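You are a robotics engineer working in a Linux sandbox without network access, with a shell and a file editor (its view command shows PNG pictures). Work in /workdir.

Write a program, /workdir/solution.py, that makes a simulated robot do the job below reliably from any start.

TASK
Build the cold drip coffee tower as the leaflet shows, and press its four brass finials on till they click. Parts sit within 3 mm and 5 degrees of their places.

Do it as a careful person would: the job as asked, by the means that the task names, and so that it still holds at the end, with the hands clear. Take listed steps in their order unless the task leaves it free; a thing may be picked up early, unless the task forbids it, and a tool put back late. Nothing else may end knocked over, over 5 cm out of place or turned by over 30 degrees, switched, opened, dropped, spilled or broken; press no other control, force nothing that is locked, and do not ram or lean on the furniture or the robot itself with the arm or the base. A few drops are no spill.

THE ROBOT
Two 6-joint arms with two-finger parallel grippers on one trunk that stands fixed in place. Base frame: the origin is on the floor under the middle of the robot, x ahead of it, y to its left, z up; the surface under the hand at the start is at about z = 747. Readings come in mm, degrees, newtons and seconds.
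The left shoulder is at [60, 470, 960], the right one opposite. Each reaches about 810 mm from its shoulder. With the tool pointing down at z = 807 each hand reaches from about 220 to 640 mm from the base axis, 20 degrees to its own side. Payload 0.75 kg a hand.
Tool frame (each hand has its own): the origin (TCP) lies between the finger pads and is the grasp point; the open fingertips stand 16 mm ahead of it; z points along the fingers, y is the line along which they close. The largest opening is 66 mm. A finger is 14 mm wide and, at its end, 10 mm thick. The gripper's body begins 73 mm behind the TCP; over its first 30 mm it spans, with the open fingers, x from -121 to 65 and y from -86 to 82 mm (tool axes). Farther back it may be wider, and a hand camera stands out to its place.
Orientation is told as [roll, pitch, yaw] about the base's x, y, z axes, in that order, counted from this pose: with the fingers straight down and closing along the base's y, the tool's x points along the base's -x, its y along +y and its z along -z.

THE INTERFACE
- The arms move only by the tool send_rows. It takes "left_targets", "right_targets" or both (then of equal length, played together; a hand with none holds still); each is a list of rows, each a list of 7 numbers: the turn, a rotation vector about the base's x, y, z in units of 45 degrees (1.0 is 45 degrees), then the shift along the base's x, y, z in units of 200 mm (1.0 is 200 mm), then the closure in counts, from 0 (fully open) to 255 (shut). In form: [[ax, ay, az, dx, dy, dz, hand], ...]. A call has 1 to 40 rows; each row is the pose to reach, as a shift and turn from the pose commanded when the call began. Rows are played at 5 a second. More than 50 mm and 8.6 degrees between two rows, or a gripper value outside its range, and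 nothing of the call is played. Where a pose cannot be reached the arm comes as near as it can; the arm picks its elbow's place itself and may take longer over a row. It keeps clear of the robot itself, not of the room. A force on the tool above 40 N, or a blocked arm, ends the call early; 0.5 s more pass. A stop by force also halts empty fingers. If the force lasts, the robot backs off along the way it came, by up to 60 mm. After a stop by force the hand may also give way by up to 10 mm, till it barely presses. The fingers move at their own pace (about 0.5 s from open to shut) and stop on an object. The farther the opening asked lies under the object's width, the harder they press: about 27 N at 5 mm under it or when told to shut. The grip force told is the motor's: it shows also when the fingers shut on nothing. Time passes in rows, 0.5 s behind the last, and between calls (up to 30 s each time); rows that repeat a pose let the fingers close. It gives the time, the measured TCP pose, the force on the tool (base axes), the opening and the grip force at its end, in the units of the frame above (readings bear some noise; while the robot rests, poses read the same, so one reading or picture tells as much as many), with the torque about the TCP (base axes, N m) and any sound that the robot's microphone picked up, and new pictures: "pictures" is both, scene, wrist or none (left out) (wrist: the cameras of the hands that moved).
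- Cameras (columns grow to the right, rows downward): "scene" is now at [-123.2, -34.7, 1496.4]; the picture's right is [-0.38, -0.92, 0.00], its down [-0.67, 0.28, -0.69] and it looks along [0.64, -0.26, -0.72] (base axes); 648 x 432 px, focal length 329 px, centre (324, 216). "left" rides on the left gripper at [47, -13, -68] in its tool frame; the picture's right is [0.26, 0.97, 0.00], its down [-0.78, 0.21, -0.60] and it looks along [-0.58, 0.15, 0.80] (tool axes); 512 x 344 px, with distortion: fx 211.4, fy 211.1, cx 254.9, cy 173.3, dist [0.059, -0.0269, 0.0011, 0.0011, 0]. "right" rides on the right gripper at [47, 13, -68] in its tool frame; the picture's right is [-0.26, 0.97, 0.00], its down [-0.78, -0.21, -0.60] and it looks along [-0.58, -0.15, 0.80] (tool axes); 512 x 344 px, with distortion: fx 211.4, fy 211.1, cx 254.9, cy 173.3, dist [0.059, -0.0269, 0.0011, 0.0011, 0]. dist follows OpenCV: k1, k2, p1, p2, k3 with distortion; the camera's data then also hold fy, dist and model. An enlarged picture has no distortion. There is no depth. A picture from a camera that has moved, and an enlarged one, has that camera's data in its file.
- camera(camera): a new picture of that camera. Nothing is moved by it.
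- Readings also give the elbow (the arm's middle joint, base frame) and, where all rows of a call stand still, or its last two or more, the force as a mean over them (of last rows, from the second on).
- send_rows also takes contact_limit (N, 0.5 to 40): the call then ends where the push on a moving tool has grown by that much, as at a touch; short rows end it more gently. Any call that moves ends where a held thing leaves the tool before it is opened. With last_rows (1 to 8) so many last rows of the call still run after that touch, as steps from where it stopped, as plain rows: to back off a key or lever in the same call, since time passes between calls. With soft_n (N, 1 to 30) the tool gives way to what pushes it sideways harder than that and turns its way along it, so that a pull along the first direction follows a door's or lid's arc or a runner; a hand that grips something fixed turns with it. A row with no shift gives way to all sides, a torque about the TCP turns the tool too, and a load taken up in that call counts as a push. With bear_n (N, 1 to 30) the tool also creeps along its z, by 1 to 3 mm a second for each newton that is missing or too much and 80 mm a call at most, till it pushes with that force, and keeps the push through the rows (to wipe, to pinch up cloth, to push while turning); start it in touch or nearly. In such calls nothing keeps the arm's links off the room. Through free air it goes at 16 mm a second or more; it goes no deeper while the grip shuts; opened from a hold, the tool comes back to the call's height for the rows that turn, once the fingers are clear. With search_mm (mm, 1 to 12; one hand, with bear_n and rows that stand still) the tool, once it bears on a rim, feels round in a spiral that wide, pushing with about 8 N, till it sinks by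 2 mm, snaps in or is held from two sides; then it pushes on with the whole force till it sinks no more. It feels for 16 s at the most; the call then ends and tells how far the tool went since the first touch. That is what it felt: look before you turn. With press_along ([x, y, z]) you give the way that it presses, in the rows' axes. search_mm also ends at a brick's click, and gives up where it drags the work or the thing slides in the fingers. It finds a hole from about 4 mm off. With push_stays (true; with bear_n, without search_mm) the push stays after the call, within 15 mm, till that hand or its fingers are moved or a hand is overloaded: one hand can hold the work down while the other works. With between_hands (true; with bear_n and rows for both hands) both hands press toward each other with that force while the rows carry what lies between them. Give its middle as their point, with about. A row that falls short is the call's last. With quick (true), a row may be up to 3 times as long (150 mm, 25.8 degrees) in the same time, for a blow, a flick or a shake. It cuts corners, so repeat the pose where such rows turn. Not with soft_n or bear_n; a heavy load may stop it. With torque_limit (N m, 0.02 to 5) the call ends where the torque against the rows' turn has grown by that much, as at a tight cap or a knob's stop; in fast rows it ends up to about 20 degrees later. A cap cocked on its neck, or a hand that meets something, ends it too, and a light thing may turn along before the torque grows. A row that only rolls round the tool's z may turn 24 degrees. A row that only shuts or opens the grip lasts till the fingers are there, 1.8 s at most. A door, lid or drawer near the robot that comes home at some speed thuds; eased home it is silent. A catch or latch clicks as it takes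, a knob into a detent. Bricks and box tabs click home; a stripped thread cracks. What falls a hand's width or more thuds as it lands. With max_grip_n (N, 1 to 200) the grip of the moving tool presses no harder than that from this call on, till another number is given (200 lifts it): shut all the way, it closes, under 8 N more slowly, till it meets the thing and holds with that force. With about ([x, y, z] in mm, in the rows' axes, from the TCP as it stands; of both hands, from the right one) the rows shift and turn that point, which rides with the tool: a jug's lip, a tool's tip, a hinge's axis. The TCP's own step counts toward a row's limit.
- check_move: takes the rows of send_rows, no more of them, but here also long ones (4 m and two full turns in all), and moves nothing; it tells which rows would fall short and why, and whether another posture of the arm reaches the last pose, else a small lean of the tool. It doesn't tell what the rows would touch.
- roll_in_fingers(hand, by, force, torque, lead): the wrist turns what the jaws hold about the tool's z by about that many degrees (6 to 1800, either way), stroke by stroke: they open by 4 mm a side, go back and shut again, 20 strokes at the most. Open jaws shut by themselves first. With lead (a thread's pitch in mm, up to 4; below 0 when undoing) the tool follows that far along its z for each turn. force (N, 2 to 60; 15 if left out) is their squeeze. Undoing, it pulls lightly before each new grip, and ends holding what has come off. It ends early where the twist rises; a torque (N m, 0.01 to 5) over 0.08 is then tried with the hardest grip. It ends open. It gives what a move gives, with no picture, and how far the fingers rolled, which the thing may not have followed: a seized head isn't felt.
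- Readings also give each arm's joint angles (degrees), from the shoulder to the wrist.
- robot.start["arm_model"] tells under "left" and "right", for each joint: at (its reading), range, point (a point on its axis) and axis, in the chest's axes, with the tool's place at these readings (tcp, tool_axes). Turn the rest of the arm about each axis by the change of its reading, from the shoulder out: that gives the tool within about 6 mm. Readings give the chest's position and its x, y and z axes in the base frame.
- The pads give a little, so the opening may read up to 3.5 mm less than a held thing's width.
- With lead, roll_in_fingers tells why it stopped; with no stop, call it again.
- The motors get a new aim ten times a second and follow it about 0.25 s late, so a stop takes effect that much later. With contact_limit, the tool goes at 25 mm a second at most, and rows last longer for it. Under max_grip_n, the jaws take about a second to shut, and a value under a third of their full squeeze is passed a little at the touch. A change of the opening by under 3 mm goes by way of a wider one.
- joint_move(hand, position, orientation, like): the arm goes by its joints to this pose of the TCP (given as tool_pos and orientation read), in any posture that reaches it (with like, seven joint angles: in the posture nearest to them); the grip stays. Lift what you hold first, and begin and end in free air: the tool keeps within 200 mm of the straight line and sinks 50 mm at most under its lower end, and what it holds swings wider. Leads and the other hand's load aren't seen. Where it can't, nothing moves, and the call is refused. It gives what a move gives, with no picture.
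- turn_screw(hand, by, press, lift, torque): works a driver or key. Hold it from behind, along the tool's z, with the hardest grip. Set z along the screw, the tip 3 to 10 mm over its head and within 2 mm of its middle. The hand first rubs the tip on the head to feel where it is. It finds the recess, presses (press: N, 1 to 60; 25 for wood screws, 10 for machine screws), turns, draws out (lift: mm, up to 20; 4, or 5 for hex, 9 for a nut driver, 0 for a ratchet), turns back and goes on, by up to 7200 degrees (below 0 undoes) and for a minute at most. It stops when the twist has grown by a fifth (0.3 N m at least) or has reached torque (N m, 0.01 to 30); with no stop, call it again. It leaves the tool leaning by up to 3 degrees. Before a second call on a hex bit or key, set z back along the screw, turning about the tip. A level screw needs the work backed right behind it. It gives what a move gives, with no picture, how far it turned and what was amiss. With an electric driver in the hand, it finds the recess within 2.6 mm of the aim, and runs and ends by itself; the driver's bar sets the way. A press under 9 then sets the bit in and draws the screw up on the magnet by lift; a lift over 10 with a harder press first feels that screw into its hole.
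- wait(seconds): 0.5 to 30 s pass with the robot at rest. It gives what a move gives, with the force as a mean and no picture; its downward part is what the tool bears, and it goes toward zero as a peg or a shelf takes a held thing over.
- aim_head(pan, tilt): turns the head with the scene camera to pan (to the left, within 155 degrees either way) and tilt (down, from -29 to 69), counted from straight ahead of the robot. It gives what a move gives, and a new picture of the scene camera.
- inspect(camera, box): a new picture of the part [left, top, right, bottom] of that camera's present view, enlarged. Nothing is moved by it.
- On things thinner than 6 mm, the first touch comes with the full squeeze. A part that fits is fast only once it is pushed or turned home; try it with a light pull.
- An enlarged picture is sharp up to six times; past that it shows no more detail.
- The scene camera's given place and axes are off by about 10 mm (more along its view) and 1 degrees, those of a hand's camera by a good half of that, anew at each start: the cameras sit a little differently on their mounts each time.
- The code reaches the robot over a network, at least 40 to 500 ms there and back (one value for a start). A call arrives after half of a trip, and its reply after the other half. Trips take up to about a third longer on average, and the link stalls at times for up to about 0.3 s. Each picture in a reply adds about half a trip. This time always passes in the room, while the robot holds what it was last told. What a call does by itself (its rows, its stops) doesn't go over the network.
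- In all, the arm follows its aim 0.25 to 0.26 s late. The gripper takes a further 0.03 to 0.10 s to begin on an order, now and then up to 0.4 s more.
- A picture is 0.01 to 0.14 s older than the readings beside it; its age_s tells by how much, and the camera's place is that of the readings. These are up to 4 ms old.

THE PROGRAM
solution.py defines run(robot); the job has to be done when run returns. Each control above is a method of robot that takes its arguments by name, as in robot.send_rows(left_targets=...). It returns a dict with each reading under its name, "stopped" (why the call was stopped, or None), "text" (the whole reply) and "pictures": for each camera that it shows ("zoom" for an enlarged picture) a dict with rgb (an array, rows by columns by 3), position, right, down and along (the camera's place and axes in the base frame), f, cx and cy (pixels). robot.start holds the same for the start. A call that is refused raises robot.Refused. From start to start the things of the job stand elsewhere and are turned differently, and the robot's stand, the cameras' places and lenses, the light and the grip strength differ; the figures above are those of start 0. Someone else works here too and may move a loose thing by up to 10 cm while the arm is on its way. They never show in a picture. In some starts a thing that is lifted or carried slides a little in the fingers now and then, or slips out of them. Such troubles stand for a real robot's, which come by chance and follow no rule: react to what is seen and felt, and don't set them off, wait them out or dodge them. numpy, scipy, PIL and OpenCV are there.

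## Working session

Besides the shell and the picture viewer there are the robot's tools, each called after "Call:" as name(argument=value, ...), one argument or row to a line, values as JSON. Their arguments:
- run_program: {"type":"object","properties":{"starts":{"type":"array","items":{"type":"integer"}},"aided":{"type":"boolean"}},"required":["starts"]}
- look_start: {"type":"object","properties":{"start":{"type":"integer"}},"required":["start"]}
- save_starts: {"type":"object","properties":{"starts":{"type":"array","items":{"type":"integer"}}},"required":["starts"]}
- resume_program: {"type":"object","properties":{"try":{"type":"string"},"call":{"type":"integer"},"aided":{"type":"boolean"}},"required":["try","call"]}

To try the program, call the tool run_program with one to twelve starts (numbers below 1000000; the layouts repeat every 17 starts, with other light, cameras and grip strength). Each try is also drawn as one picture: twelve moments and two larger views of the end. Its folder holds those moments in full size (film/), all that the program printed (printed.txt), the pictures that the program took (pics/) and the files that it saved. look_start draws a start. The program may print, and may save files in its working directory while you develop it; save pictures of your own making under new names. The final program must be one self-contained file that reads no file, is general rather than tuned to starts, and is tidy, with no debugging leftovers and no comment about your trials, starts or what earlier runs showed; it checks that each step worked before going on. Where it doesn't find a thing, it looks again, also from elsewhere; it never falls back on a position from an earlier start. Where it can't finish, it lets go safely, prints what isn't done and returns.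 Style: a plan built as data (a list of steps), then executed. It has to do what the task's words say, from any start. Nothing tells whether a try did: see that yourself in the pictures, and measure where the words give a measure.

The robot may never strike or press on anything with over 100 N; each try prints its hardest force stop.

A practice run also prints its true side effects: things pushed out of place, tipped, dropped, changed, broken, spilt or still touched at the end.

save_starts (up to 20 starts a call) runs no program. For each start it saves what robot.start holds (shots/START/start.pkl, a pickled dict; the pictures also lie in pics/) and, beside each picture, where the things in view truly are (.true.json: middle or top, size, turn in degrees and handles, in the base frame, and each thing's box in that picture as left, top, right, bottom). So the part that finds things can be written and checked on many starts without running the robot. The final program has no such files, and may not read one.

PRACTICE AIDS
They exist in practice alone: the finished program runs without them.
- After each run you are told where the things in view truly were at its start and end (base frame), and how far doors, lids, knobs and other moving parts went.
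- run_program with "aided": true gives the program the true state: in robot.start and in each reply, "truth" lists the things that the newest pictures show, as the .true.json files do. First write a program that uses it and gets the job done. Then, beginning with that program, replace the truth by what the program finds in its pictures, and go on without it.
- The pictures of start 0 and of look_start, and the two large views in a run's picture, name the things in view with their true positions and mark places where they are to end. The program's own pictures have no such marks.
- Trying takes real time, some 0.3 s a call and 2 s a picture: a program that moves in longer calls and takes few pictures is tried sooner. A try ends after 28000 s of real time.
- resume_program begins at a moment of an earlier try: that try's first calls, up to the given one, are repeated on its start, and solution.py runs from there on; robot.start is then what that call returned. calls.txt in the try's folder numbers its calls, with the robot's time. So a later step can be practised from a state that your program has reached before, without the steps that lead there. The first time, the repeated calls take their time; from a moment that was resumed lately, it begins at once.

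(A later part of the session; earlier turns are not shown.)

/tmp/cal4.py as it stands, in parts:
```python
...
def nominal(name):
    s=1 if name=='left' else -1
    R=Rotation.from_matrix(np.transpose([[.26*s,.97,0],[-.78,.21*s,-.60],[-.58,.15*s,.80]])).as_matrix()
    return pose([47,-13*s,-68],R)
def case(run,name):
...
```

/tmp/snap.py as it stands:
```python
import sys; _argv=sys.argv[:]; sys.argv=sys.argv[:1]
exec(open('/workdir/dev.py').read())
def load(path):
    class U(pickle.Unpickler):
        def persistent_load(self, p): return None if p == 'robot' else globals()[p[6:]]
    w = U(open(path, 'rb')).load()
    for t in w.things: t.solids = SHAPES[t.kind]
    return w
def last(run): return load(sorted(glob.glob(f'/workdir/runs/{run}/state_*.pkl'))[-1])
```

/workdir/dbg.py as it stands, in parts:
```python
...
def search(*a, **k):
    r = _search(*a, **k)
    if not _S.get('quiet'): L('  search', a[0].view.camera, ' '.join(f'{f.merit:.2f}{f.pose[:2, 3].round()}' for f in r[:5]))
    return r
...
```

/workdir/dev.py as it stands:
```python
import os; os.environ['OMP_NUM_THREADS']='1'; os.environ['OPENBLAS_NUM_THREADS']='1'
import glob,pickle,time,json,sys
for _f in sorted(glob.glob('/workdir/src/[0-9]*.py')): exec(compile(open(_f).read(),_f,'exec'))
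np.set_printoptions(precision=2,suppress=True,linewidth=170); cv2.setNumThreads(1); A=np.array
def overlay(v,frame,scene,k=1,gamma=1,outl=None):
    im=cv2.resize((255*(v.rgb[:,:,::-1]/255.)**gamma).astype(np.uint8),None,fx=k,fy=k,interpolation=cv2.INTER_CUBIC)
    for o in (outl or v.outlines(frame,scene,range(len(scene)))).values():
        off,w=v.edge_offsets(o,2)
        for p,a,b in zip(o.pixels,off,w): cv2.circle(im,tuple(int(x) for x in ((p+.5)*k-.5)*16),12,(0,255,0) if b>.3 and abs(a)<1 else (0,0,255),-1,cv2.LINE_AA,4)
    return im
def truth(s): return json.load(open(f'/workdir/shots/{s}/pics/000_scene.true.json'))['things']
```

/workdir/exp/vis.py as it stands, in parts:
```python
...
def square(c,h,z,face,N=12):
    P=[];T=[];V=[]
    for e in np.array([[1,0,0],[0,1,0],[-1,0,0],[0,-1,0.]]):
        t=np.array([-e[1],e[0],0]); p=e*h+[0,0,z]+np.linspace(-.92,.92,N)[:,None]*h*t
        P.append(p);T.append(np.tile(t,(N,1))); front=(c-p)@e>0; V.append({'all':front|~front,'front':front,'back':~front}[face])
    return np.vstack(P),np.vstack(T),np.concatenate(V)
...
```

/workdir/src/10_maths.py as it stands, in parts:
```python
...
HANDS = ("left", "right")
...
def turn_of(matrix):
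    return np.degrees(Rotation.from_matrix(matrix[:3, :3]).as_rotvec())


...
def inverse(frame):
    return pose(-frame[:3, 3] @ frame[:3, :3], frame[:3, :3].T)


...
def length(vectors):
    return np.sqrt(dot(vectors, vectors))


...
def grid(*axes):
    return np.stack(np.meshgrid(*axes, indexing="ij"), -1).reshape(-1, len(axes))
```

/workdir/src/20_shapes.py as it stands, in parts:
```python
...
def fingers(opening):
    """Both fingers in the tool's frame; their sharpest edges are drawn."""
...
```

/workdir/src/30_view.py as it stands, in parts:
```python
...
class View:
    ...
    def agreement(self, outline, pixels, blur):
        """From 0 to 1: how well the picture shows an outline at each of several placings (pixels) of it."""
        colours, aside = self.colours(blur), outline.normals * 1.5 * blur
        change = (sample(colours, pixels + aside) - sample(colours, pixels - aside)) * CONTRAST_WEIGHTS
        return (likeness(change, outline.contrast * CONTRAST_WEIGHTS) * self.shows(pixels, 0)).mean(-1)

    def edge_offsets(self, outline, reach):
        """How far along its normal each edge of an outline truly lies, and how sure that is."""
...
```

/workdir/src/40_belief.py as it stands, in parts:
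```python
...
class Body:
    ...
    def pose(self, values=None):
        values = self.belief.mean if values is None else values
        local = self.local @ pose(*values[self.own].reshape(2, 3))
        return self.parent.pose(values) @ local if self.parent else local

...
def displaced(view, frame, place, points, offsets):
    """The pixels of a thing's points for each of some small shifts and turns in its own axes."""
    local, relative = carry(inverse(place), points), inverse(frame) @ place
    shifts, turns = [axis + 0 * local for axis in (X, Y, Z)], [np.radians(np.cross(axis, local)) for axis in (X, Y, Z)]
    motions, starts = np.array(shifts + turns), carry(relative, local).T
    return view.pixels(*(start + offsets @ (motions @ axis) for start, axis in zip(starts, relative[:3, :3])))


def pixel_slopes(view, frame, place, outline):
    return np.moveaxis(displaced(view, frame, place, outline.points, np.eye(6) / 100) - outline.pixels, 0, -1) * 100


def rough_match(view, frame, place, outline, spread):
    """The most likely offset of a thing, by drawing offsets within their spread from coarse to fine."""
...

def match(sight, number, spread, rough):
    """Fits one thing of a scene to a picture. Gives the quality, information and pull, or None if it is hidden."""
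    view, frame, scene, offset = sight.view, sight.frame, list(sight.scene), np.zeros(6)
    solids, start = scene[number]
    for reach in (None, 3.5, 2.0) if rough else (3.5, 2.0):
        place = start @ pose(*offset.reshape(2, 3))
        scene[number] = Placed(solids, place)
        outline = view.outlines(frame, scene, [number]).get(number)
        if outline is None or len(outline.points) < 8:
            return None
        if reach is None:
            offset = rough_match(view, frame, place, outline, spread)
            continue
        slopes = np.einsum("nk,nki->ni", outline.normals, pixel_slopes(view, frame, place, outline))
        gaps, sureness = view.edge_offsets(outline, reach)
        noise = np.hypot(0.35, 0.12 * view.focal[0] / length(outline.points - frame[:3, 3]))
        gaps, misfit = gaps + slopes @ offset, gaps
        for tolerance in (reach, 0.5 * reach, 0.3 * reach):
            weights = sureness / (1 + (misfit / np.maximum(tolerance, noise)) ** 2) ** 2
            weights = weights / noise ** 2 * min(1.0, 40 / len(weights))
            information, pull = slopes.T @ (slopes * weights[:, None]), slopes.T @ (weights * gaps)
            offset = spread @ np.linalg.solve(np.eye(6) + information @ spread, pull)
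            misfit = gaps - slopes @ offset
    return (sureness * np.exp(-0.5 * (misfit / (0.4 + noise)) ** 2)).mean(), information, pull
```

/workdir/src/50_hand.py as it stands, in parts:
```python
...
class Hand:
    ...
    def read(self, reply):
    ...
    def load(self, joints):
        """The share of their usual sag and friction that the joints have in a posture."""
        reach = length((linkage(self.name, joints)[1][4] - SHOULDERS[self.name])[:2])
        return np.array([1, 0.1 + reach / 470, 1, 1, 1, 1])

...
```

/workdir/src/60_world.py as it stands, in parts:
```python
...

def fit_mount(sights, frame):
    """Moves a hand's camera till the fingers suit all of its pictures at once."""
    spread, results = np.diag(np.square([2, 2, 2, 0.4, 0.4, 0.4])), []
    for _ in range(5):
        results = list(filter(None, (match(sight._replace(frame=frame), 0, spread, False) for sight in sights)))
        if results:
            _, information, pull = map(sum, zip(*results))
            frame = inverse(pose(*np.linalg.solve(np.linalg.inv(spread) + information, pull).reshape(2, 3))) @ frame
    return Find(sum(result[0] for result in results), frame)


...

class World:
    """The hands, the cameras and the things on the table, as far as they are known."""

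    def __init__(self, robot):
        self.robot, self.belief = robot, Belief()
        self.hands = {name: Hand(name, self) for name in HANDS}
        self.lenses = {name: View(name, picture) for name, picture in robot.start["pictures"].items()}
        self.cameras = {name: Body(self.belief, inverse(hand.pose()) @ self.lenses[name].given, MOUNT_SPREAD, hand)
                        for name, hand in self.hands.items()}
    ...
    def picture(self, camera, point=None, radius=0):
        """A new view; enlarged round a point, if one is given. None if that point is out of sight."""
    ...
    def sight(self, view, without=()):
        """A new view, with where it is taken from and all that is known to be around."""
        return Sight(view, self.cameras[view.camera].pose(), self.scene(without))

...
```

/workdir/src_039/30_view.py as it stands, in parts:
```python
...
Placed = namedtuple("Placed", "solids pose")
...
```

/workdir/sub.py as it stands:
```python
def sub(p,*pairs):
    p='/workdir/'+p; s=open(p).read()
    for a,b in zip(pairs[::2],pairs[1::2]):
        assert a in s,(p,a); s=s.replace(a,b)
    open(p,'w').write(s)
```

```bash
cd /workdir; python3 - <<'E'
exec(open('/workdir/sub.py').read())
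s=open('src/40_belief.py').read()
i=s.index('def match(sight')
s=s[:i]+'''def edge_gaps(view, frame, place, outline, reach):
    """For each edge of an outline: how it moves with the thing, how far off it is, and how sure and noisy that is."""
    slopes = np.einsum("nk,nki->ni", outline.normals, pixel_slopes(view, frame, place, outline))
    noise = np.hypot(0.35, 0.12 * view.focal[0] / length(outline.points - frame[:3, 3]))
    return slopes, *view.edge_offsets(outline, reach), noise


def close_gaps(edges, offset, spread, reach):
    """Improves a thing's offset to suit most of its edges. Gives the quality, information, pull and new offset."""
    slopes, misfit, sureness, noise = edges
    gaps = misfit + slopes @ offset
    for tolerance in (reach, 0.5 * reach, 0.3 * reach):
        weights = sureness / (1 + (misfit / np.maximum(tolerance, noise)) ** 2) ** 2
        weights = weights / noise ** 2 * min(1.0, 40 / len(weights))
        information, pull = slopes.T @ (slopes * weights[:, None]), slopes.T @ (weights * gaps)
        offset = spread @ np.linalg.solve(np.eye(6) + information @ spread, pull)
        misfit = gaps - slopes @ offset
    return (sureness * np.exp(-0.5 * (misfit / (0.4 + noise)) ** 2)).mean(), information, pull, offset


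def match(sight, number, spread, rough):
    """Fits one thing of a scene to a picture. Gives the quality, information and pull, or None if it is hidden."""
    view, frame, scene, offset = sight.view, sight.frame, list(sight.scene), np.zeros(6)
    solids, start = scene[number]
    for reach in (None, 3.5, 2.0) if rough else (3.5, 2.0):
        place = start @ pose(*offset.reshape(2, 3))
        scene[number] = Placed(solids, place)
        outline = view.outlines(frame, scene, [number]).get(number)
        if outline is None or len(outline.points) < 8:
            return None
        if reach is None:
            offset = rough_match(view, frame, place, outline, spread)
        else:
            *result, offset = close_gaps(edge_gaps(view, frame, place, outline, reach), offset, spread, reach)
    return result


def find_mount(shots, given):
    """Where a camera sits on the tool, from views of the fingers; at each depth the best guess is fitted to all."""
    def outlines(place, spacing):
        return [(view, outline) for view, opening in shots
                for outline in view.outlines(given, [Placed(fingers(opening), place)], [0], spacing).values()]

    def fitted(offset):
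        for reach in (6, 4, 3, 2, 2):
            place = pose(*offset.reshape(2, 3))
            edges = [edge_gaps(view, given, place, outline, reach) for view, outline in outlines(place, 5)]
            if not edges:
                return 0, given
            quality, _, _, offset = close_gaps(map(np.concatenate, zip(*edges)), offset, spread, reach)
        return quality, inverse(pose(*offset.reshape(2, 3))) @ given

    spread, span, results = np.diag(np.square([10] * 3 + [0.7] * 3)), np.linspace(-15, 15, 21), []
    for depth in np.linspace(-24, 24, 13):
        offsets = np.pad(grid(span, span, [depth]) @ given[:3, :3].T, ((0, 0), (0, 3)))
        merits = sum(view.agreement(outline, displaced(view, given, pose(), outline.points, offsets), 3)
                     for view, outline in outlines(pose(), 10))
        results.append(fitted(offsets[merits.argmax()]))
    return max(results, key=lambda result: result[0])[1]

'''
open('src/40_belief.py','w').write(s)
s=open('src/60_world.py').read()
s=s[:s.index('def fit_mount')]+s[s.index('class World:'):]
open('src/60_world.py','w').write(s)
E
cat > /tmp/cal7.py <<'E'
import sys; args=sys.argv[1:]; sys.argv=sys.argv[:1]
exec(open('/tmp/cal4.py').read())
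ref=pickle.load(open(f'/tmp/calref{args[0]}.pkl','rb'))
log=[]
def max(x,*a,_m=max,**k):
    if isinstance(x,list) and len(x)==13: log[:]=x
    return _m(x,*a,**k)
for (run,name),r in ref.items():
    m,shots=case(run,name); t=time.process_time(); f=find_mount(shots,nominal(name)); d=inverse(r)@f
    hits=[length((x[1]-r)[:3,3])<1.0 for x in log]
    print(f"{run[-3:]}{name[0]} {length(d[:2,3]):.1f} {d[2,3]:4.1f} {length(turn_of(d)):.1f} {max(x[0] for x in log):.2f}/{max(x[0] for x,h in zip(log,hits) if not h):.2f} n{sum(hits)} {time.process_time()-t:.0f}s",flush=True)
E
time (python3 /tmp/cal7.py 0 > /tmp/c0.txt & python3 /tmp/cal7.py 1 > /tmp/c1.txt; wait); cat /tmp/c0.txt /tmp/c1.txt | sort | paste - - - -
```

```text
200l 0.0  0.0 0.0 0.73/0.48 n5 2s	200r 0.1  0.0 0.1 0.72/0.56 n7 2s	201l 0.3  0.0 0.2 0.68/0.41 n8 2s	201r 0.1  0.0 0.1 0.66/0.39 n9 2s
202l 0.1  0.0 0.0 0.78/0.63 n7 2s	202r 0.0 -0.0 0.0 0.62/0.44 n7 2s	203l 0.1 -0.0 0.1 0.77/0.51 n6 2s	203r 0.3  0.1 0.2 0.66/0.54 n8 2s
204l 0.1  0.0 0.0 0.68/0.42 n8 2s	204r 0.0  0.0 0.0 0.72/0.46 n7 2s	205l 0.1  0.0 0.1 0.72/0.56 n7 2s	205r 0.1  0.0 0.0 0.66/0.48 n7 2s
206l 0.1  0.0 0.0 0.78/0.43 n10 2s	206r 0.0  0.1 0.0 0.68/0.48 n7 2s	207l 0.0  0.0 0.0 0.73/0.45 n9 2s	207r 0.1  0.0 0.0 0.72/0.47 n7 2s
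208l 0.0  0.1 0.0 0.65/0.54 n6 1s	208r 0.1  0.0 0.0 0.68/0.46 n6 2s	209l 0.1  0.0 0.0 0.73/0.44 n8 2s	209r 0.1  0.0 0.1 0.67/0.41 n8 2s
210l 0.0 -0.0 0.0 0.70/0.53 n8 2s	210r 0.1  0.0 0.0 0.65/0.58 n6 1s	211l 0.0  0.0 0.0 0.79/0.41 n8 2s	211r 0.0  0.0 0.0 0.66/0.48 n7 1s
212l 0.1  0.0 0.0 0.76/0.54 n7 1s	212r 0.0 -0.0 0.0 0.68/0.41 n8 1s	213l 0.1  0.0 0.0 0.69/0.37 n11 1s	213r 0.2  0.0 0.1 0.64/0.47 n6 1s
214l 0.1  0.0 0.0 0.74/0.50 n6 1s	214r 0.0 -0.0 0.0 0.68/0.43 n8 1s	215l 0.1  0.0 0.1 0.72/0.37 n5 1s	215r 0.1 -0.0 0.1 0.67/0.48 n7 1s
216l 0.1  0.0 0.1 0.70/0.62 n8 2s	216r 0.0  0.0 0.0 0.70/0.47 n9 2s	217l 0.1  0.0 0.0 0.75/0.51 n9 2s	217r 0.0  0.0 0.0 0.71/0.46 n7 1s
218l 0.1  0.0 0.1 0.71/0.55 n9 2s	218r 0.1 -0.0 0.1 0.67/0.42 n9 1s	219l 0.0  0.0 0.0 0.75/0.49 n9 2s	219r 0.1  0.0 0.1 0.70/0.60 n9 2s
220l 0.3  0.0 0.2 0.73/0.46 n8 1s	220r 0.1  0.0 0.0 0.63/0.52 n8 1s	221l 0.1 -0.0 0.1 0.76/0.42 n8 2s	221r 0.1  0.0 0.1 0.66/0.44 n8 1s
222l 0.0  0.0 0.0 0.74/0.50 n7 1s	222r 0.0  0.0 0.0 0.71/0.43 n8 1s	223l 0.2  0.0 0.1 0.73/0.43 n9 2s	223r 0.0  0.0 0.0 0.67/0.55 n7 2s
224l 0.1 -0.0 0.0 0.73/0.49 n8 1s	224r 0.0 -0.0 0.0 0.70/0.51 n7 2s	225l 0.0  0.0 0.0 0.70/0.48 n6 2s	225r 0.0  0.0 0.0 0.72/0.52 n8 2s
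226l 0.0  0.0 0.0 0.66/0.54 n4 1s	226r 0.1  0.0 0.1 0.64/0.39 n10 1s	227l 0.1  0.0 0.1 0.71/0.48 n7 2s	227r 0.1  0.0 0.0 0.72/0.50 n9 2s
228l 0.0  0.0 0.0 0.72/0.49 n6 1s	229l 0.1  0.0 0.0 0.76/0.51 n7 1s	229r 0.1  0.0 0.1 0.66/0.43 n7 1s	230l 0.2  0.0 0.1 0.70/0.51 n7 1s
230r 0.2  0.0 0.1 0.66/0.49 n9 2s	231l 0.1  0.0 0.1 0.71/0.44 n8 1s	231r 0.0  0.0 0.0 0.70/0.47 n9 1s	232l 0.0  0.0 0.0 0.76/0.51 n9 2s
232r 0.1  0.0 0.0 0.73/0.33 n8 2s	233l 0.0  0.0 0.0 0.74/0.48 n8 2s	233r 0.0  0.0 0.0 0.73/0.44 n9 2s	236l 0.0  0.0 0.0 0.71/0.50 n8 2s
236r 0.1  0.0 0.0 0.65/0.46 n5 2s	237l 0.1  0.0 0.1 0.72/0.37 n5 1s	237r 0.1 -0.0 0.0 0.65/0.47 n6 2s	
real	1m4.885s
user	2m0.837s
sys	0m0.562s
```

```bash
cd /workdir; sed -i 's/^MOUNT_SPREAD = .*/MOUNT_SPREAD = [1, 1, 1, 0.5, 0.5, 0.5]/' src/60_world.py; grep -E "^>> p|==|!!|heard" runs/039_start227/log.txt | cut -c1-150 | awk '/pick filter/{f=1} /pick short/{f=0} /pick finial/{f=1} /pick jar/{f=0} f' ; echo; grep -E "^>> p|==|!!|heard" runs/039_start225/log.txt | cut -c1-170 | awk '/pick filter/{f=1} /pick short/{f=0} f'
```

```text
>> pick filter right tilt 46 h 39.5 jaw 28.6 cost 1.9 at [ 452.9 -412.7  747.1] (cpu 178)
>> place filter seat [458.5  64.7 861.2] (cpu 179)
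  == held filter q0.61 part-seat [-2.2 -1.  68.4] lean 1.3 corr [-0.1 -0.3  0.1 -0.6 -0.9  0.1]
  == held filter q0.57 part-seat [-0.6  0.1 58. ] lean 1.0 corr [-0.3 -0.4 -0.  -0.7 -0.3  0.1]
  == held filter q0.39 part-seat [-1.5 -0.1 14.9] lean 2.0 corr [-1.2 -0.6 -1.3 -1.1  1.5  0. ]
  == FREE filter q0.75 part-seat [-1.4  0.6 -0.2] lean 1.9 corr [-0.7  1.4 -0.2  1.3  0.8 -0.1]
>> pick finial left tilt 28 h 3 jaw 33.4 cost 4.0 at [548.2 391.7 747. ] (cpu 277)
>> place finial seat [505.   16.8 959.3] (cpu 279)
  == held finial q0.80 part-seat [-2.5  1.3 27.4] lean 1.3 corr [-0.5 -0.5  0.8 -0.   0.3 -0. ]
  == held finial q0.86 part-seat [ 0.4  0.2 16.9] lean 0.4 corr [-0.6 -0.5  0.6 -0.1  0.3 -0. ]
#615 t1206 send l x6 p[502.9  17.8 980.8] F[ 11.8 -12.3   6.3] g16.5 33.4  ['heard: snap']
  == FREE finial q0.84 part-seat [0.4 0.2 0. ] lean 3.5 corr [-0.1  0.7  0.   3.8 -0.4 -0. ]
>> pick finial left tilt 20 h 3 jaw 33.4 cost 2.7 at [536.  433.3 747.2] (cpu 290)
>> place finial seat [506.6 113.5 959.3] (cpu 291)
  == held finial q0.84 part-seat [-1.4  0.7 32.8] lean 1.1 corr [ 0.1  1.4  0.6  1.1 -1.5  0. ]
  == held finial q0.72 part-seat [-0.3  0.2 15.2] lean 0.5 corr [ 0.3  1.3  0.3  1.  -1.4  0. ]
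#648 t1274 send l x6 p[504.8 113.4 980.4] F[-9.9  7.7 -0.1] g16.9 32.8  ['heard: snap']
  == FREE finial q0.80 part-seat [ 0.  -0.1 -0.7] lean 1.9 corr [ 0.1 -0.1 -0.7  1.1 -2.   0. ]
>> pick finial left tilt 10 h 3 jaw 33.4 cost 2.3 at [429.3 329.8 747.5] (cpu 300)
>> place finial seat [409.4  18.3 959.3] (cpu 301)
  == held finial q0.81 part-seat [ 0.4  0.5 30.2] lean 2.6 corr [ 0.2 -0.1  0.8  2.6 -2.7 -0.1]
  == held finial q0.80 part-seat [ 0.5 -0.7 15. ] lean 0.1 corr [ 0.1 -0.1  0.5  2.2 -3.  -0.1]
#679 t1332 send l x6 p[410.5  17.5 978.6] F[-8.2  9.9  0.1] g16.4 29.2  ['heard: snap']
  == FREE finial q0.76 part-seat [0.4 0.7 0.2] lean 1.3 corr [-0.   0.6  0.2  0.1 -1.7 -0. ]
>> pick finial left tilt 0 h 3 jaw 33.4 cost 2.4 at [302.6 366.  747. ] (cpu 310)
>> place finial seat [410.7 114.4 959.1] (cpu 310)
  == held finial q0.62 part-seat [ 2.6 -1.7 29.6] lean 4.5 corr [ 0.8  0.2  0.1 -0.2 -5.8  0.1]
  == held finial q0.61 part-seat [ 1.   0.2 17. ] lean 0.8 corr [ 1.   0.1  0.3 -0.5 -7.   0.1]
  == held finial q0.63 part-seat [0.  1.7 0.8] lean 0.5 corr [ 0.5  0.   0.3 -0.7 -5.9  0. ]
  == held finial q0.59 part-seat [ 1.4  0.4 15.5] lean 0.1 corr [ 1.1 -0.1 -0.5 -1.  -6.2  0. ]
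  == held finial q0.63 part-seat [0.4 1.5 0.4] lean 0.7 corr [ 0.7 -0.1 -0.2 -1.3 -5.5 -0. ]
  == held finial q0.58 part-seat [ 1.6  1.  14.6] lean 0.1 corr [ 1.1 -0.2 -0.3 -1.5 -6.2 -0. ]
  == held finial q0.68 part-seat [0.8 1.3 0.5] lean 0.9 corr [ 0.9 -0.2 -0.1 -1.7 -5.9 -0. ]
  == held finial q0.63 part-seat [ 0.2  0.2 16.7] lean 0.3 corr [ 1.1 -0.2 -0.1 -1.7 -6.6 -0. ]
  == held finial q0.63 part-seat [0.2 0.2 0.9] lean 1.5 corr [ 0.9 -0.2  0.1 -1.9 -6.7 -0. ]
  == held finial q0.60 part-seat [ 0.6  0.4 16.8] lean 0.8 corr [ 1.2 -0.2  0.1 -1.8 -7.5  0. ]
  == held finial q0.66 part-seat [0.4 0.6 0.8] lean 0.6 corr [ 0.7 -0.2  0.1 -1.6 -5.9 -0. ]
  == held finial q0.60 part-seat [ 0.2  1.1 15.3] lean 0.2 corr [ 1.2 -0.3 -0.1 -1.7 -6.4 -0. ]
  == held finial q0.64 part-seat [ 0.4 -0.4  0.7] lean 0.7 corr [ 0.7 -0.2  0.1 -1.6 -5.7 -0. ]
!! Setback in place the finial won't go in
>> place finial seat [410.  116.8 958.8] (cpu 345)
  == held finial q0.59 part-seat [ 0.6 -0.  30.2] lean 1.0 corr [-0.   0.   1.2 -1.  -5.4  0. ]
  == held finial q0.51 part-seat [ 0.2 -0.2 17. ] lean 1.0 corr [ 0.3 -0.   0.6 -0.7 -5.5 -0. ]
#834 t1591 send l x6 p[414.4 117.4 978.4] F[ 8.6 -6.8 18. ] g16.6 33.2  ['heard: snap']
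#835 t1592 send l x5 p[414.3 117.5 978.5] F[ 3.  -3.1  3. ] g16.6 32.9  ['heard: pop']
  == FREE finial q0.78 part-seat [-0.1 -0.2  2.5] lean 2.0 corr [-0.3 -0.6  2.5 -0.8 -2.1  0. ]

>> pick filter right tilt 35 h 39.5 jaw 28.6 cost 3.1 at [ 534.9 -108.5  747.7] (cpu 181)
>> place filter seat [488.6  62.8 860.7] (cpu 183)
!! Setback in place the filter lies badly in the fingers
>> place filter seat [488.6  62.8 860.7] (cpu 183)
!! Setback in place the filter lies badly in the fingers
>> place filter seat [ 534.9 -108.5  747.7] (cpu 183)
  == held filter q0.88 part-seat [-0.2 -0.1 20.6] lean 1.0 corr [-0.2 -0.3  0.6 -0.3 -0.3  0. ]
  == held filter q0.87 part-seat [-0.2  0.5  8.5] lean 0.1 corr [-0.1 -0.2  0.5 -0.3 -0.3  0. ]
  == held filter q0.86 part-seat [1.1 1.7 0.8] lean 0.3 corr [-0.3 -0.6  0.4 -0.8 -0.1  0. ]
  == FREE filter q0.89 part-seat [0.8 1.7 0.7] lean 0.2 corr [ 0.5  1.8  0.7 -0.   0.1  0. ]
>> pick filter right tilt 35 h 39.5 jaw 28.6 cost 4.7 at [ 535.7 -106.8  748.3] (cpu 189)
>> place filter seat [488.6  62.7 860.7] (cpu 191)
!! Setback in place the filter lies badly in the fingers
>> place filter seat [488.6  62.7 860.7] (cpu 191)
!! Setback in place the filter lies badly in the fingers
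>> place filter seat [ 535.7 -106.8  748.3] (cpu 191)
  == held filter q0.90 part-seat [-1.8 -1.5 19.2] lean 1.0 corr [-0.6  0.2  0.5 -0.2 -0.1 -0. ]
  == held filter q0.89 part-seat [-0.4  0.5  8.2] lean 0.5 corr [-0.6  0.3  0.3 -0.  -0.2 -0.1]
  == held filter q0.86 part-seat [ 0.7  0.6 -0. ] lean 0.2 corr [-0.7  0.   0.1 -0.4 -0.  -0.1]
  == FREE filter q0.88 part-seat [0.9 1.2 0.3] lean 0.2 corr [ 0.5  1.4  0.3  0.  -0.   0. ]
>> pick filter right tilt 41 h 39.5 jaw 28.6 cost 6.4 at [ 536.7 -105.6  748.6] (cpu 200)
>> place filter seat [488.6  62.6 860.7] (cpu 201)
  == held filter q0.66 part-seat [-2.2 -0.1 72. ] lean 0.1 corr [ 0.2  1.6  0.7  1.  -0.5 -0. ]
  == held filter q0.61 part-seat [-0.2 -0.7 59.5] lean 1.1 corr [ 0.2  1.4  0.5  0.5 -0.3 -0. ]
  == held filter q0.44 part-seat [-1.  -1.  19.1] lean 0.9 corr [ 0.5  1.2 -0.5 -0.4 -0.5 -0.1]
  == FREE filter q0.79 part-seat [-1.  -0.3  0. ] lean 1.0 corr [-0.8 -0.8  0.  -0.2  0.9 -0. ]
```

```bash
cd /workdir; sed -n '/^#69[0-9] /,/^#73[0-9] /p' runs/039_start227/log.txt | grep -vE "^  \[" | cut -c1-110 | tail -32 | head -0;  awk '/^#706 /{f=1} /^#745 /{f=0} /^#828 /{f=1} /^#839 /{f=0} f' runs/039_start227/log.txt | grep -vE "^  \[" | cut -c1-120; grep -h "heard" runs/0[23]*/log.txt | grep -o "heard: [a-z, ]*" | sort | uniq -c; grep -l "heard.*pop" runs/0*/log.txt
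```

```text
#828 t1580 send l x6 p[414.8 116.6 993.5] F[ 13.3 -10.6   4.1] g16.6 33.2  
  == held finial q0.51 part-seat [ 0.2 -0.2 17. ] lean 1.0 corr [ 0.3 -0.   0.6 -0.7 -5.5 -0. ]
#832 t1586 send l x5 p[414.2 116.5 988.5] F[ 12.3 -11.9   2.8] g16.6 33.0  
#833 t1589 send l x8 p[414.1 117.  978.7] F[ 11.1 -10.7   6.3] g16.6 33.1  
#834 t1591 send l x6 p[414.4 117.4 978.4] F[ 8.6 -6.8 18. ] g16.6 33.2  ['heard: snap']
#835 t1592 send l x5 p[414.3 117.5 978.5] F[ 3.  -3.1  3. ] g16.6 32.9  ['heard: pop']
#836 t1594 send l x3 p[414.  117.2 978.8] F[ 2.7 -2.   3.1] g33.6 0.1  
#837 t1597 send l x12 p[ 412.3  118.6 1019.6] F[-11.2  10.   -6.3] g33.7 0.1  
  == FREE finial q0.78 part-seat [-0.1 -0.2  2.5] lean 2.0 corr [-0.3 -0.6  2.5 -0.8 -2.1  0. ]
>> bring water jar (cpu 354)
#841 t1606 send l x16 p[ 246.2  275.6 1072.8] F[ 4.  -3.6  5.2] g33.7 0.0  
#842 t1608 send l x3 p[ 246.1  275.6 1072.7] F[-1.2 -0.2  0.3] g65.9 0.0  
>> pick jar right tilt 46 h 68 jaw 66.0 cost 4.5 at [ 502.  -284.8  771.9] (cpu 356)
#843 t1609 send r x3 p[ 276.6 -189.6 1075.9] F[0.5 0.1 0. ] g66.3 0.0  
#844 t1614 send r x19 p[ 501.9 -283.7  910. ] F[-7.6 -6.7  0. ] g66.3 0.1  
#846 t1618 send r x10 p[ 500.4 -282.9  883.6] F[2.  0.7 4. ] g66.3 0.1  
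#848 t1620 send r x7 p[ 500.5 -282.7  862. ] F[1.4 1.4 3.6] g66.3 0.1  
#850 t1622 send r x5 p[ 500.8 -282.5  857.3] F[1.5 3.4 3.6] g66.3 0.1  
#851 t1624 send r x4 p[ 500.8 -283.8  857.1] F[2.9 2.3 1. ] g66.3 0.0  
#852 t1626 send r x4 p[ 500.6 -284.3  857.3] F[ 0.4 -1.1 -0.2] g66.3 0.0  
#853 t1628 send r x6 p[ 500.6 -284.2  857.3] F[-2.7 -3.8  0.7] g57.5 32.3  
#854 t1631 send r x13 p[ 499.9 -284.5  915.5] F[ 0.  -0.7 -9. ] g57.5 32.7  
>> place jar seat [458.   66.9 927.8] (cpu 357)
#856 t1641 send r x40 p[ 463.9   13.6 1126.5] F[-12.4 -15.8 -10.6] g57.5 32.3  
#857 t1644 send r x13 p[ 459.6   66.  1045.2] F[6.5 8.9 4.1] g57.5 32.3  
  == held jar q0.65 part-seat [ 0.9 -1.8 34.7] lean 1.5 corr [ 0.4  0.   1.7  0.4 -0.3 -0. ]
#861 t1650 send r x7 p[ 459.    64.8 1045. ] F[ 7.7 12.6 -0.8] g57.5 32.2  
#862 t1652 send r x5 p[ 458.5   65.4 1049. ] F[12.5 16.6  2.7] g57.5 32.7  
  == held jar q0.65 part-seat [ 0.1 -0.1 38.2] lean 0.5 corr [ 0.4 -0.   1.7  0.4 -0.2  0. ]
#866 t1658 send r x4 p[ 458.4   64.6 1045.3] F[13.6 18.2  3.5] g57.5 32.3  
#867 t1659 send r x4 p[ 458.    64.7 1045.8] F[ 3.5  4.5 -4.2] g57.5 32.4  
#868 t1661 send r x5 p[ 457.9   65.3 1046.5] F[ 6.6 10.2  2.4] g57.2 32.3  
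#869 t1665 send r x15 p[ 458.3   65.2 1013.5] F[1.8 1.9 3.8] g57.2 32.6  
#870 t1667 send r x7 p[ 457.5   63.4 1013.6] F[ 8.4 12.4 -2.2] g57.2 32.1  
#871 t1669 send r x9 p[ 458.2   65.  1012.9] F[0.  1.9 7.3] g57.2 32.1  
#872 t1672 send r x10 p[ 456.6   63.1 1013.3] F[11.2 15.6  2.6] g57.2 32.0  
#873 t1675 send r x9 p[ 456.9   63.5 1012.7] F[-1.7 -1.5  6.2] g57.2 32.7  
  == held jar q0.70 part-seat [-0.  -1.1  2.6] lean 0.7 corr [-0.2 -0.7  2.1 -0.1  0.2  0.1]
#877 t1680 send r x6 p[ 456.6   63.5 1013.3] F[-2.1 -3.7 -1.9] g57.2 32.3  
#878 t1682 send r x3 p[ 456.9   63.1 1013.3] F[4.1 3.6 2.1] g66.2 0.1  
#879 t1686 send r x14 p[ 456.3   62.7 1062.7] F[-11.6 -16.3  -6.3] g66.2 0.0  
  == FREE jar q0.75 part-seat [ 1.  -1.   0.8] lean 0.2 corr [ 0.9 -1.2  0.8 -0.1 -0.5 -0.1]
>> bring lid (cpu 370)
#883 t1692 send l x7 p[ 244.9  276.4 1135.7] F[-3.1  2.  -6.7] g65.9 0.0  
>> pick lid right tilt 41 h 15.5 jaw 38 cost 5.9 at [ 373.6 -448.1  747. ] (cpu 371)
#884 t1694 send r x3 p[ 457.1   63.8 1063.1] F[-2.2 -3.   0.5] g37.8 0.0  
#885 t1700 send r x22 p[ 369.4 -448.2  930.4] F[8.5 1.8 0. ] g37.8 0.1  
#886 t1701 join r x0 p[ 379.  -428.5  866. ] F[ 1.6 -0.7  4.8] g37.8 0.1  
#887 t1703 send r x7 p[ 370.  -447.1  818.4] F[ 3.  -0.2  6.1] g37.8 0.0  
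#889 t1706 send r x9 p[ 370.6 -446.   794.5] F[ 0.4 -0.6  4.2] g37.8 0.1  
#890 t1708 send r x4 p[ 368.3 -448.   792.4] F[-2.6 -0.2  2.9] g37.8 0.2  
#891 t1710 send r x4 p[ 369. -448.  793.] F[ 0.1  0.1 -0.3] g37.8 0.1  
#893 t1712 send r x5 p[ 371.  -447.7  784.7] F[-4.7 -1.   6.5] g37.8 0.1  
#895 t1714 send r x5 p[ 370.8 -448.1  780.3] F[-2.9 -1.6  6.6] g37.8 0.0  
#896 t1716 send r x4 p[ 368.9 -447.9  778.8] F[-3.3 -1.2 -8.5] g37.8 0.1  
#897 t1717 send r x5 p[ 369.8 -447.4  780.6] F[4.  0.7 4.4] g37.8 0.0  
#898 t1719 send r x4 p[ 369.5 -447.8  780.4] F[0.3 0.8 4.5] g37.8 0.0  
#899 t1720 send r x4 p[ 369.2 -448.2  780.2] F[-0.2 -1.9 -0.7] g37.8 0.1  
#900 t1723 send r x8 p[ 369.9 -447.   780.9] F[2.1 0.1 3.9] g20.7 32.7  
#901 t1727 send r x13 p[ 369.6 -447.4  839.3] F[ -1.8   1.4 -10. ] g20.7 31.9  
>> place lid seat [ 458.8   65.2 1013. ] (cpu 372)
#903 t1730 send r x5 p[ 376.4 -437.1  858.8] F[ 0.2  0.  -9.3] g20.7 31.6  
#904 t1731 join r x0 p[ 376.4 -429.4  921.4] F[-0.8  0.9 -7.8] g20.7 31.7  
#905 t1740 send r x40 p[ 464.5   50.  1072. ] F[-12.6 -19.2  -8.4] g20.7 32.3  
#906 t1742 send r x5 p[ 456.3   61.8 1069.4] F[-12.2 -18.6  -8.8] g20.7 31.7  
  == held lid q0.48 part-seat [ 0.4 -0.8 22.9] lean 2.1 corr [ 1.1  0.6  0.4 -3.1 -1.8 -0.1]
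#910 t1747 send r x7 p[ 456.2   61.5 1063.1] F[14.6 21.   7.1] g20.7 31.7  
  == held lid q0.50 part-seat [-0.6  0.  15.7] lean 0.5 corr [ 1.   0.5  0.3 -3.4 -1.2 -0.1]
#914 t1753 send r x5 p[ 456.    60.6 1059.3] F[ 7.4 12.1  1.9] g20.7 31.9  
#915 t1755 send r x5 p[ 456.8   61.2 1052.1] F[ 4.6  6.6 -0.1] g20.7 31.7  
#916 t1757 send r x5 p[ 456.2   60.6 1058.7] F[-0.4  0.5 -4.1] g20.7 32.2  
#917 t1758 send r x4 p[ 456.6   60.4 1059.6] F[-0.8 -1.4 -4.2] g20.7 32.1  
#918 t1760 send r x6 p[ 457.3   61.1 1052. ] F[14.5 20.5  6.1] g20.7 31.6  
#919 t1762 send r x4 p[ 457.2   60.8 1052.2] F[12.5 18.9  5.1] g20.7 32.5  
#920 t1763 send r x4 p[ 457.1   60.7 1052.4] F[12.1 16.5  5. ] g20.7 31.7  
#921 t1765 send r x4 p[ 457.    60.5 1051.1] F[14.6 19.3  6.5] g20.7 31.7  
#922 t1767 send r x5 p[ 456.8   60.7 1049.3] F[14.2 19.3  7.3] g20.7 32.0  
#923 t1769 send r x6 p[ 456.2   60.1 1049.2] F[13.4 19.4  6.6] g20.7 32.0  
#924 t1771 send r x9 p[ 456.2   61.5 1046.5] F[ 1.5  2.1 10.1] g20.9 32.6  
  == held lid q0.56 part-seat [-0.   0.3 -0.8] lean 0.0 corr [ 0.3  0.2  0.1 -3.5  0.1 -0.1]
#928 t1777 send r x6 p[ 455.7   61.1 1047. ] F[-3.9 -4.5 -0.6] g20.9 32.3  
#929 t1779 send r x3 p[ 456.4   62.  1046.7] F[4.8 7.4 5.6] g37.5 0.0  
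#930 t1781 send r x8 p[ 456.5   62.1 1076.6] F[-12.5 -17.4  -9.6] g37.5 0.0  
  == FREE lid q0.56 part-seat [-0.2  0.7 -0.8] lean 0.1 corr [ 0.4  0.5 -0.8 -0.3 -0.1  0. ]
>> bring needle (cpu 385)
>> pick needle right tilt 58 h 93 jaw 33 cost 2.5 at [ 499.4 -347.3  750.8] (cpu 385)
#934 t1788 send r x3 p[ 458.    61.8 1077.2] F[1.6 1.2 3.7] g32.9 0.0  
#935 t1792 send r x16 p[ 510.5 -317.5 1040.5] F[10.9  2.5  0.3] g32.9 0.0  
#936 t1794 join r x0 p[ 509.4 -356.5  962.5] F[1.5 1.3 4.5] g32.9 0.1  
#937 t1796 send r x7 p[ 496.9 -350.1  903.2] F[1.4 1.2 4.4] g32.9 0.0  
#939 t1799 send r x9 p[ 495.2 -347.9  879.8] F[2.8 0.5 4.6] g32.9 0.1  
#941 t1801 send r x6 p[ 495.2 -348.3  864.5] F[ 2.4 -0.4  4.9] g32.9 0.2  
#943 t1804 send r x5 p[ 495.2 -347.9  859. ] F[2.1 0.  4.8] g32.9 0.1  
#944 t1805 send r x4 p[ 495.5 -348.4  859.5] F[-2.4  0.2  2.3] g32.9 0.1  
#945 t1808 send r x8 p[ 495.5 -347.4  859.8] F[-1.8  0.2  3.9] g16.3 31.9  
#946 t1811 send r x13 p[ 498.  -346.   919.7] F[ 0.2  1.5 -7.6] g15.9 31.7  
>> place needle seat [458.   65.6 947.4] (cpu 387)
#948 t1815 send r x7 p[ 499.9 -346.3  981. ] F[ 1.  -2.5 -5.4] g15.9 31.5  
#949 t1816 join r x0 p[ 554.4 -257.6 1045.9] F[-8.6 -5.4 -0.6] g15.9 31.7  
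#950 t1822 send r x28 p[ 456.1   62.8 1163.1] F[-10.6 -16.8  -9.3] g15.9 31.2  
  == held needle q0.85 part-seat [  2.5   2.8 107.7] lean 1.1 corr [-0.9  2.  -0.1  1.  -0.2  0.1]
#954 t1829 send r x6 p[ 455.9   62.  1151.2] F[2.2 4.7 2.6] g15.8 31.3  
#955 t1831 send r x7 p[ 455.3   60.1 1157.8] F[12.4 18.3  7.8] g15.8 31.5  
  == held needle q0.83 part-seat [ -0.9  -0.6 101.9] lean 0.6 corr [-0.8  1.5 -0.1  0.8 -0.2  0.1]
#959 t1836 send r x5 p[ 455.4   60.5 1151.2] F[13.5 16.8  7.7] g15.8 31.7  
#960 t1838 send r x4 p[ 456.2   61.2 1153. ] F[3.3 6.8 1.4] g15.8 31.3  
#961 t1839 send r x4 p[ 456.4   60.9 1153.1] F[3.  5.8 1. ] g15.8 32.4  
#962 t1841 send r x4 p[ 456.    60.5 1152.8] F[ 6.5 12.6  5.1] g15.8 32.3  
#963 t1846 send r x20 p[ 456.6   61.7 1056.8] F[3.6 5.  7. ] g15.8 32.1  
#964 t1848 send r x9 p[ 457.2   60.  1060.4] F[ 0.1  0.5 -5.1] g15.8 31.7  
#965 t1850 send r x8 p[ 457.2   62.8 1057.4] F[ -6.7 -10.9  -2.5] g15.8 32.1  
#966 t1853 send r x8 p[ 456.5   61.6 1059.3] F[-0.8 -1.5 -6.3] g15.8 31.7  
#967 t1854 send r x5 p[ 455.9   61.  1057.4] F[10.7 14.6  3.4] g15.8 31.4  
#968 t1856 send r x5 p[ 455.5   60.3 1057. ] F[ 8.4 14.8  3.2] g15.8 31.4  
  == held needle q0.57 part-seat [1.4 2.  0.7] lean 1.5 corr [-1.6  4.  -0.1  1.7  0.2  0.2]
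#972 t1862 send r x4 p[ 455.6   59.6 1057.2] F[ 1.9  1.5 -1.8] g15.8 32.1  
#973 t1864 send r x3 p[ 455.7   59.4 1057.6] F[-1.2 -3.4 -4.2] g33.0 0.1  
#974 t1866 send r x10 p[ 455.4   59.3 1099.6] F[-1.9 -1.6 -5.9] g33.0 0.1  
  == FREE needle q0.61 part-seat [0.7 0.7 0.4] lean 0.5 corr [ 0.2  1.   0.3  0.1  0.1 -0. ]
#978 t1874 send l x14 p[ 229.   497.4 1029.3] F[ 0.2 -0.8  2.4] g65.9 0.0  
#979 t1880 send r x26 p[ 230.1 -498.8 1031.7] F[6.5 0.6 1.8] g33.0 0.0  
left offsets [-1.3 -0.1 -0.1  1.1 -0.4 -3.1  1.6 -2.4  1.7] sag [0.06, -0.76, -0.42, 0.02, -0.11, -0.03] [0.17, 1.07, 0.
right offsets [-1.2 -0.   0.4  1.   2.6  3.   1.8 -2.2  1.1] sag [0.02, -1.16, -0.5, 0.01, -0.14, -0.08] [0.17, 1.19, 0.
      2 heard: pop
    335 heard: snap
     10 heard: thud
      1 heard: thud, thud
runs/021_start26/log.txt
runs/039_start227/log.txt
```

```bash
cd /workdir; cat > /tmp/lg.py <<'E'
import sys,re
run,a,b=sys.argv[1],int(sys.argv[2]),int(sys.argv[3]); W=int(sys.argv[4]) if len(sys.argv)>4 else 115; n=0
for l in open(f'/workdir/runs/{run}/log.txt'):
    m=re.match(r'#(\d+) ',l)
    if m: n=int(m.group(1))
    if a<=n<=b and (len(sys.argv)>5 or not l.startswith('  [')): print(l.rstrip()[:W])
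E
python3 /tmp/lg.py 039_start227 700 735; grep -B6 -A3 "heard: pop" runs/021_start26/log.txt | cut -c1-130
```

```text
#703 t1380 send l x6 p[414.8 111.2 992.8] F[-12.1  11.2  -5.5] g16.6 33.2
#704 t1382 send l x4 p[415.3 112.7 994.1] F[-2.1  1.3 -0.7] g16.6 33.2
  == held finial q0.61 part-seat [ 1.   0.2 17. ] lean 0.8 corr [ 1.   0.1  0.3 -0.5 -7.   0.1]
#708 t1387 send l x5 p[414.6 112.  989.7] F[-11.1  10.1  -4.7] g16.6 33.5
#709 t1389 send l x8 p[413.5 112.9 979.4] F[ 12.  -12.5   5.2] g16.6 33.0
#710 t1392 send l x8 p[414.3 113.5 978.9] F[ 0.9 -0.8 12.1] g16.6 33.4
#711 t1394 send l x6 p[414.3 113.5 978.9] F[-0.1  0.1 13.3] g16.6 32.6
#712 t1395 send l x4 p[414.3 113.6 978.9] F[ 6.4 -6.5 14.7] g16.6 33.0
#713 t1397 send l x4 p[414.3 113.8 978.8] F[ 9.  -6.9 18.3] g16.6 33.2
#714 t1398 send l x4 p[414.6 114.3 978.7] F[ 7.9 -7.6 22.4] g16.6 33.0
#715 t1400 send l x4 p[414.8 114.8 978.5] F[ 5.2 -6.8 24. ] g16.6 32.3
#716 t1401 send l x4 p[415.2 115.6 978.1] F[ 3.1 -4.8 29.6] g16.6 33.3
#717 t1403 send l x4 p[415.6 116.  978. ] F[-0.3 -2.4 31.3] g16.6 32.9
  == held finial q0.63 part-seat [0.  1.7 0.8] lean 0.5 corr [ 0.5  0.   0.3 -0.7 -5.9  0. ]
#721 t1408 send l x8 p[415.  114.8 978.6] F[  9.5 -10.1   9.9] g16.6 33.0
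#722 t1410 send l x6 p[414.5 115.  994.7] F[-6.3  5.3 -2.6] g16.6 33.3
#723 t1412 send l x4 p[415.1 113.7 993.6] F[-7.8  7.6 -2.8] g16.6 32.5
  == held finial q0.59 part-seat [ 1.4  0.4 15.5] lean 0.1 corr [ 1.1 -0.1 -0.5 -1.  -6.2  0. ]
#727 t1417 send l x4 p[415.6 113.3 991.3] F[ 2.1 -1.7  3.1] g16.6 33.2
#728 t1418 send l x4 p[415.3 113.6 991. ] F[ 2.2 -1.   0.6] g16.6 32.4
#729 t1420 send l x7 p[414.4 114.7 978.9] F[ 12.2 -11.5   4.3] g16.6 32.8
#730 t1422 send l x6 p[413.8 115.9 978.4] F[-6.2  5.1  4.5] g16.6 32.4
#731 t1424 send l x4 p[413.9 116.3 978.4] F[ 0.3 -1.4 11.3] g16.6 33.4
#732 t1426 send l x4 p[414.5 116.7 978.1] F[ 3.9 -4.  19.3] g16.6 33.5
#733 t1427 send l x4 p[414.9 116.8 978.1] F[ 1.7 -2.5 21. ] g16.6 34.0
#734 t1429 send l x4 p[415.  116.3 978. ] F[ 8.6 -8.7 29.4] g16.6 32.8
#735 t1430 send l x4 p[415.  116.3 977.9] F[ 4.9 -6.8 31.9] g16.6 32.7
  == held finial q0.63 part-seat [0.4 1.5 0.4] lean 0.7 corr [ 0.7 -0.1 -0.2 -1.3 -5.5 -0. ]
#578 t1040 send l x11 p[484.6  -6.7 981. ] F[ 4.6 -4.1  8.5] g16.6 23.2  ['heard: snap']
#579 t1042 send l x5 p[485.6  -7.  980.6] F[ 6.6 -5.6 11.1] g16.6 22.1  
#580 t1043 send l x5 p[484.8  -6.4 979.4] F[-2.   2.7 10.9] g16.6 22.0  
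#581 t1045 send l x6 p[484.1  -5.8 977.6] F[ 0.1 -0.6 19.1] g16.3 21.6  
#582 t1047 send l x6 p[484.1  -5.4 977.3] F[ 3.6 -3.4 29.4] g16.6 21.6  
#583 t1049 send l x6 p[483.2  -4.7 977.2] F[ 5.  -6.6 37.6] g16.6 21.5  
#584 t1051 send l x6 p[483.2  -4.3 978.5] F[ 3.  -2.8  2.9] g16.4 21.2 stopped in row 4 (left hand): the force on the tool passed 
!! Setback in place the left arm was stopped: stopped in row 4 (left hand): the force on the tool passed its limit at 50 N (the re
!! Setback in bring the left arm was stopped: stopped in row 4 (left hand): the force on the tool passed its limit at 50 N (the re
Traceback (most recent call last):
```

```bash
cd /workdir; cat > /tmp/fin.py <<'E'
exec(open('/tmp/snap.py').read())
import re
ref={**pickle.load(open('/tmp/calref0.pkl','rb')),**pickle.load(open('/tmp/calref1.pkl','rb'))}
rows=[]
for run in sorted({r for r,_ in ref}):
    w=last(run)
    for h in w.hands.values(): h.world=w
    err={n:length((inverse(ref[run,n])@inverse(w.hands[n].pose())@w.cameras[n].pose())[:3,3]) for n in HANDS if (run,n) in ref}
    t=open(f'/workdir/runs/{run}/log.txt').read()
    for blk in t.split('>> pick ')[1:]:
        if not blk.startswith('finial'): continue
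        hand,tilt=re.match(r'finial (\w+) tilt (\d+)',blk).groups()
        hs=re.findall(r'== held finial q([\d.]+) part-seat \[(.*?)\] lean ([\d.]+) corr \[(.*?)\]',blk)
        fr=re.findall(r'== FREE finial q([\d.]+) part-seat \[(.*?)\] lean ([\d.]+)',blk)
        m=re.search(r'F\[(.*?)\].*heard: snap',blk)
        if len(hs)<2 or not m or not fr: continue
        c=np.array(hs[1][3].split(),float); pre=blk[:m.start()]; k=len(re.findall(r'#\d+ t\d+ send',pre[pre.rindex('== held'):]))
        rows.append((int(run[-3:]),err[hand],int(tilt),c[3],c[4],len(hs),k,float(m.group(1).split()[2]),float(fr[-1][1].split()[2])))
R=np.array(rows); print(len(R))
for lo,hi in ((0,.7),(.7,2),(2,5),(5,20)):
    s=R[(R[:,1]>=lo)&(R[:,1]<hi)]; print(lo,hi,len(s),'rot sd',np.sqrt((s[:,3:5]**2).mean(0)),'max',abs(s[:,3:5]).max(0),'retries',(s[:,5]>2).sum(),'F',s[:,7].mean().round(1),'free z',s[:,8].mean().round(2),s[:,8].std().round(2),s[:,8].max())
print(R[(R[:,5]>2)|(R[:,7]>14)|(np.hypot(R[:,3],R[:,4])>4.5)])
E
python3 /tmp/fin.py
```

```text
134
0 0.7 75 rot sd [0.98 1.38] max [2.6 5.8] retries 0 F 8.2 free z 0.26 0.43 1.3
0.7 2 41 rot sd [0.96 1.8 ] max [2.2 5.9] retries 0 F 8.1 free z 0.21 0.5 1.1
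2 5 8 rot sd [1.64 3.08] max [3.3 7. ] retries 2 F 7.6 free z 0.25 0.93 2.5
5 20 10 rot sd [1.71 2.52] max [4.  4.9] retries 0 F 11.0 free z 0.07 0.52 1.2
[[205.     1.3   20.     0.2   -0.7    2.     4.    15.5    0.6 ]
 [205.     1.3   10.    -0.3   -0.1    2.     7.    17.7    0.8 ]
 [206.     0.56  20.     0.3    1.6    2.     4.    15.5   -0.4 ]
 [208.     0.42  10.     0.3    0.7    2.     3.    17.4    0.9 ]
 [209.     2.97   0.     0.7   -1.5    2.     3.    14.1    0.3 ]
 [209.     2.97   0.     3.3   -3.     4.     7.     7.3   -0.7 ]
 [212.     7.28  41.     0.4    4.9    2.     5.    12.9    0.1 ]
 [212.     7.28  10.     0.7   -1.6    2.     2.    15.7    0.2 ]
 [212.     7.28   0.    -0.4   -3.1    2.     6.    18.2    0.1 ]
 [216.     0.81   0.    -0.7   -0.6    2.     3.    16.5    1.1 ]
 [217.     0.51  20.     0.6   -1.4    2.     3.    16.1    0.9 ]
 [218.     0.64  28.     0.7    0.1    2.     4.    15.2    0.6 ]
 [227.     2.21   0.    -0.5   -7.    15.     3.    18.     2.5 ]
 [229.     0.74  10.     0.1   -5.9    2.     4.    11.6    0.1 ]
 [230.     0.64  20.     1.6   -5.8    2.     7.     4.3   -1.4 ]
 [233.    10.97  35.     4.    -3.7    2.     4.    16.4   -0.1 ]
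 [236.     0.03  28.    -0.3    1.3    2.     6.    14.4    0.9 ]
 [236.     0.03  20.    -0.     0.6    2.     7.    15.     0.5 ]
 [237.     1.93  41.    -0.2    4.7    2.     7.    -3.3    0.7 ]]
```

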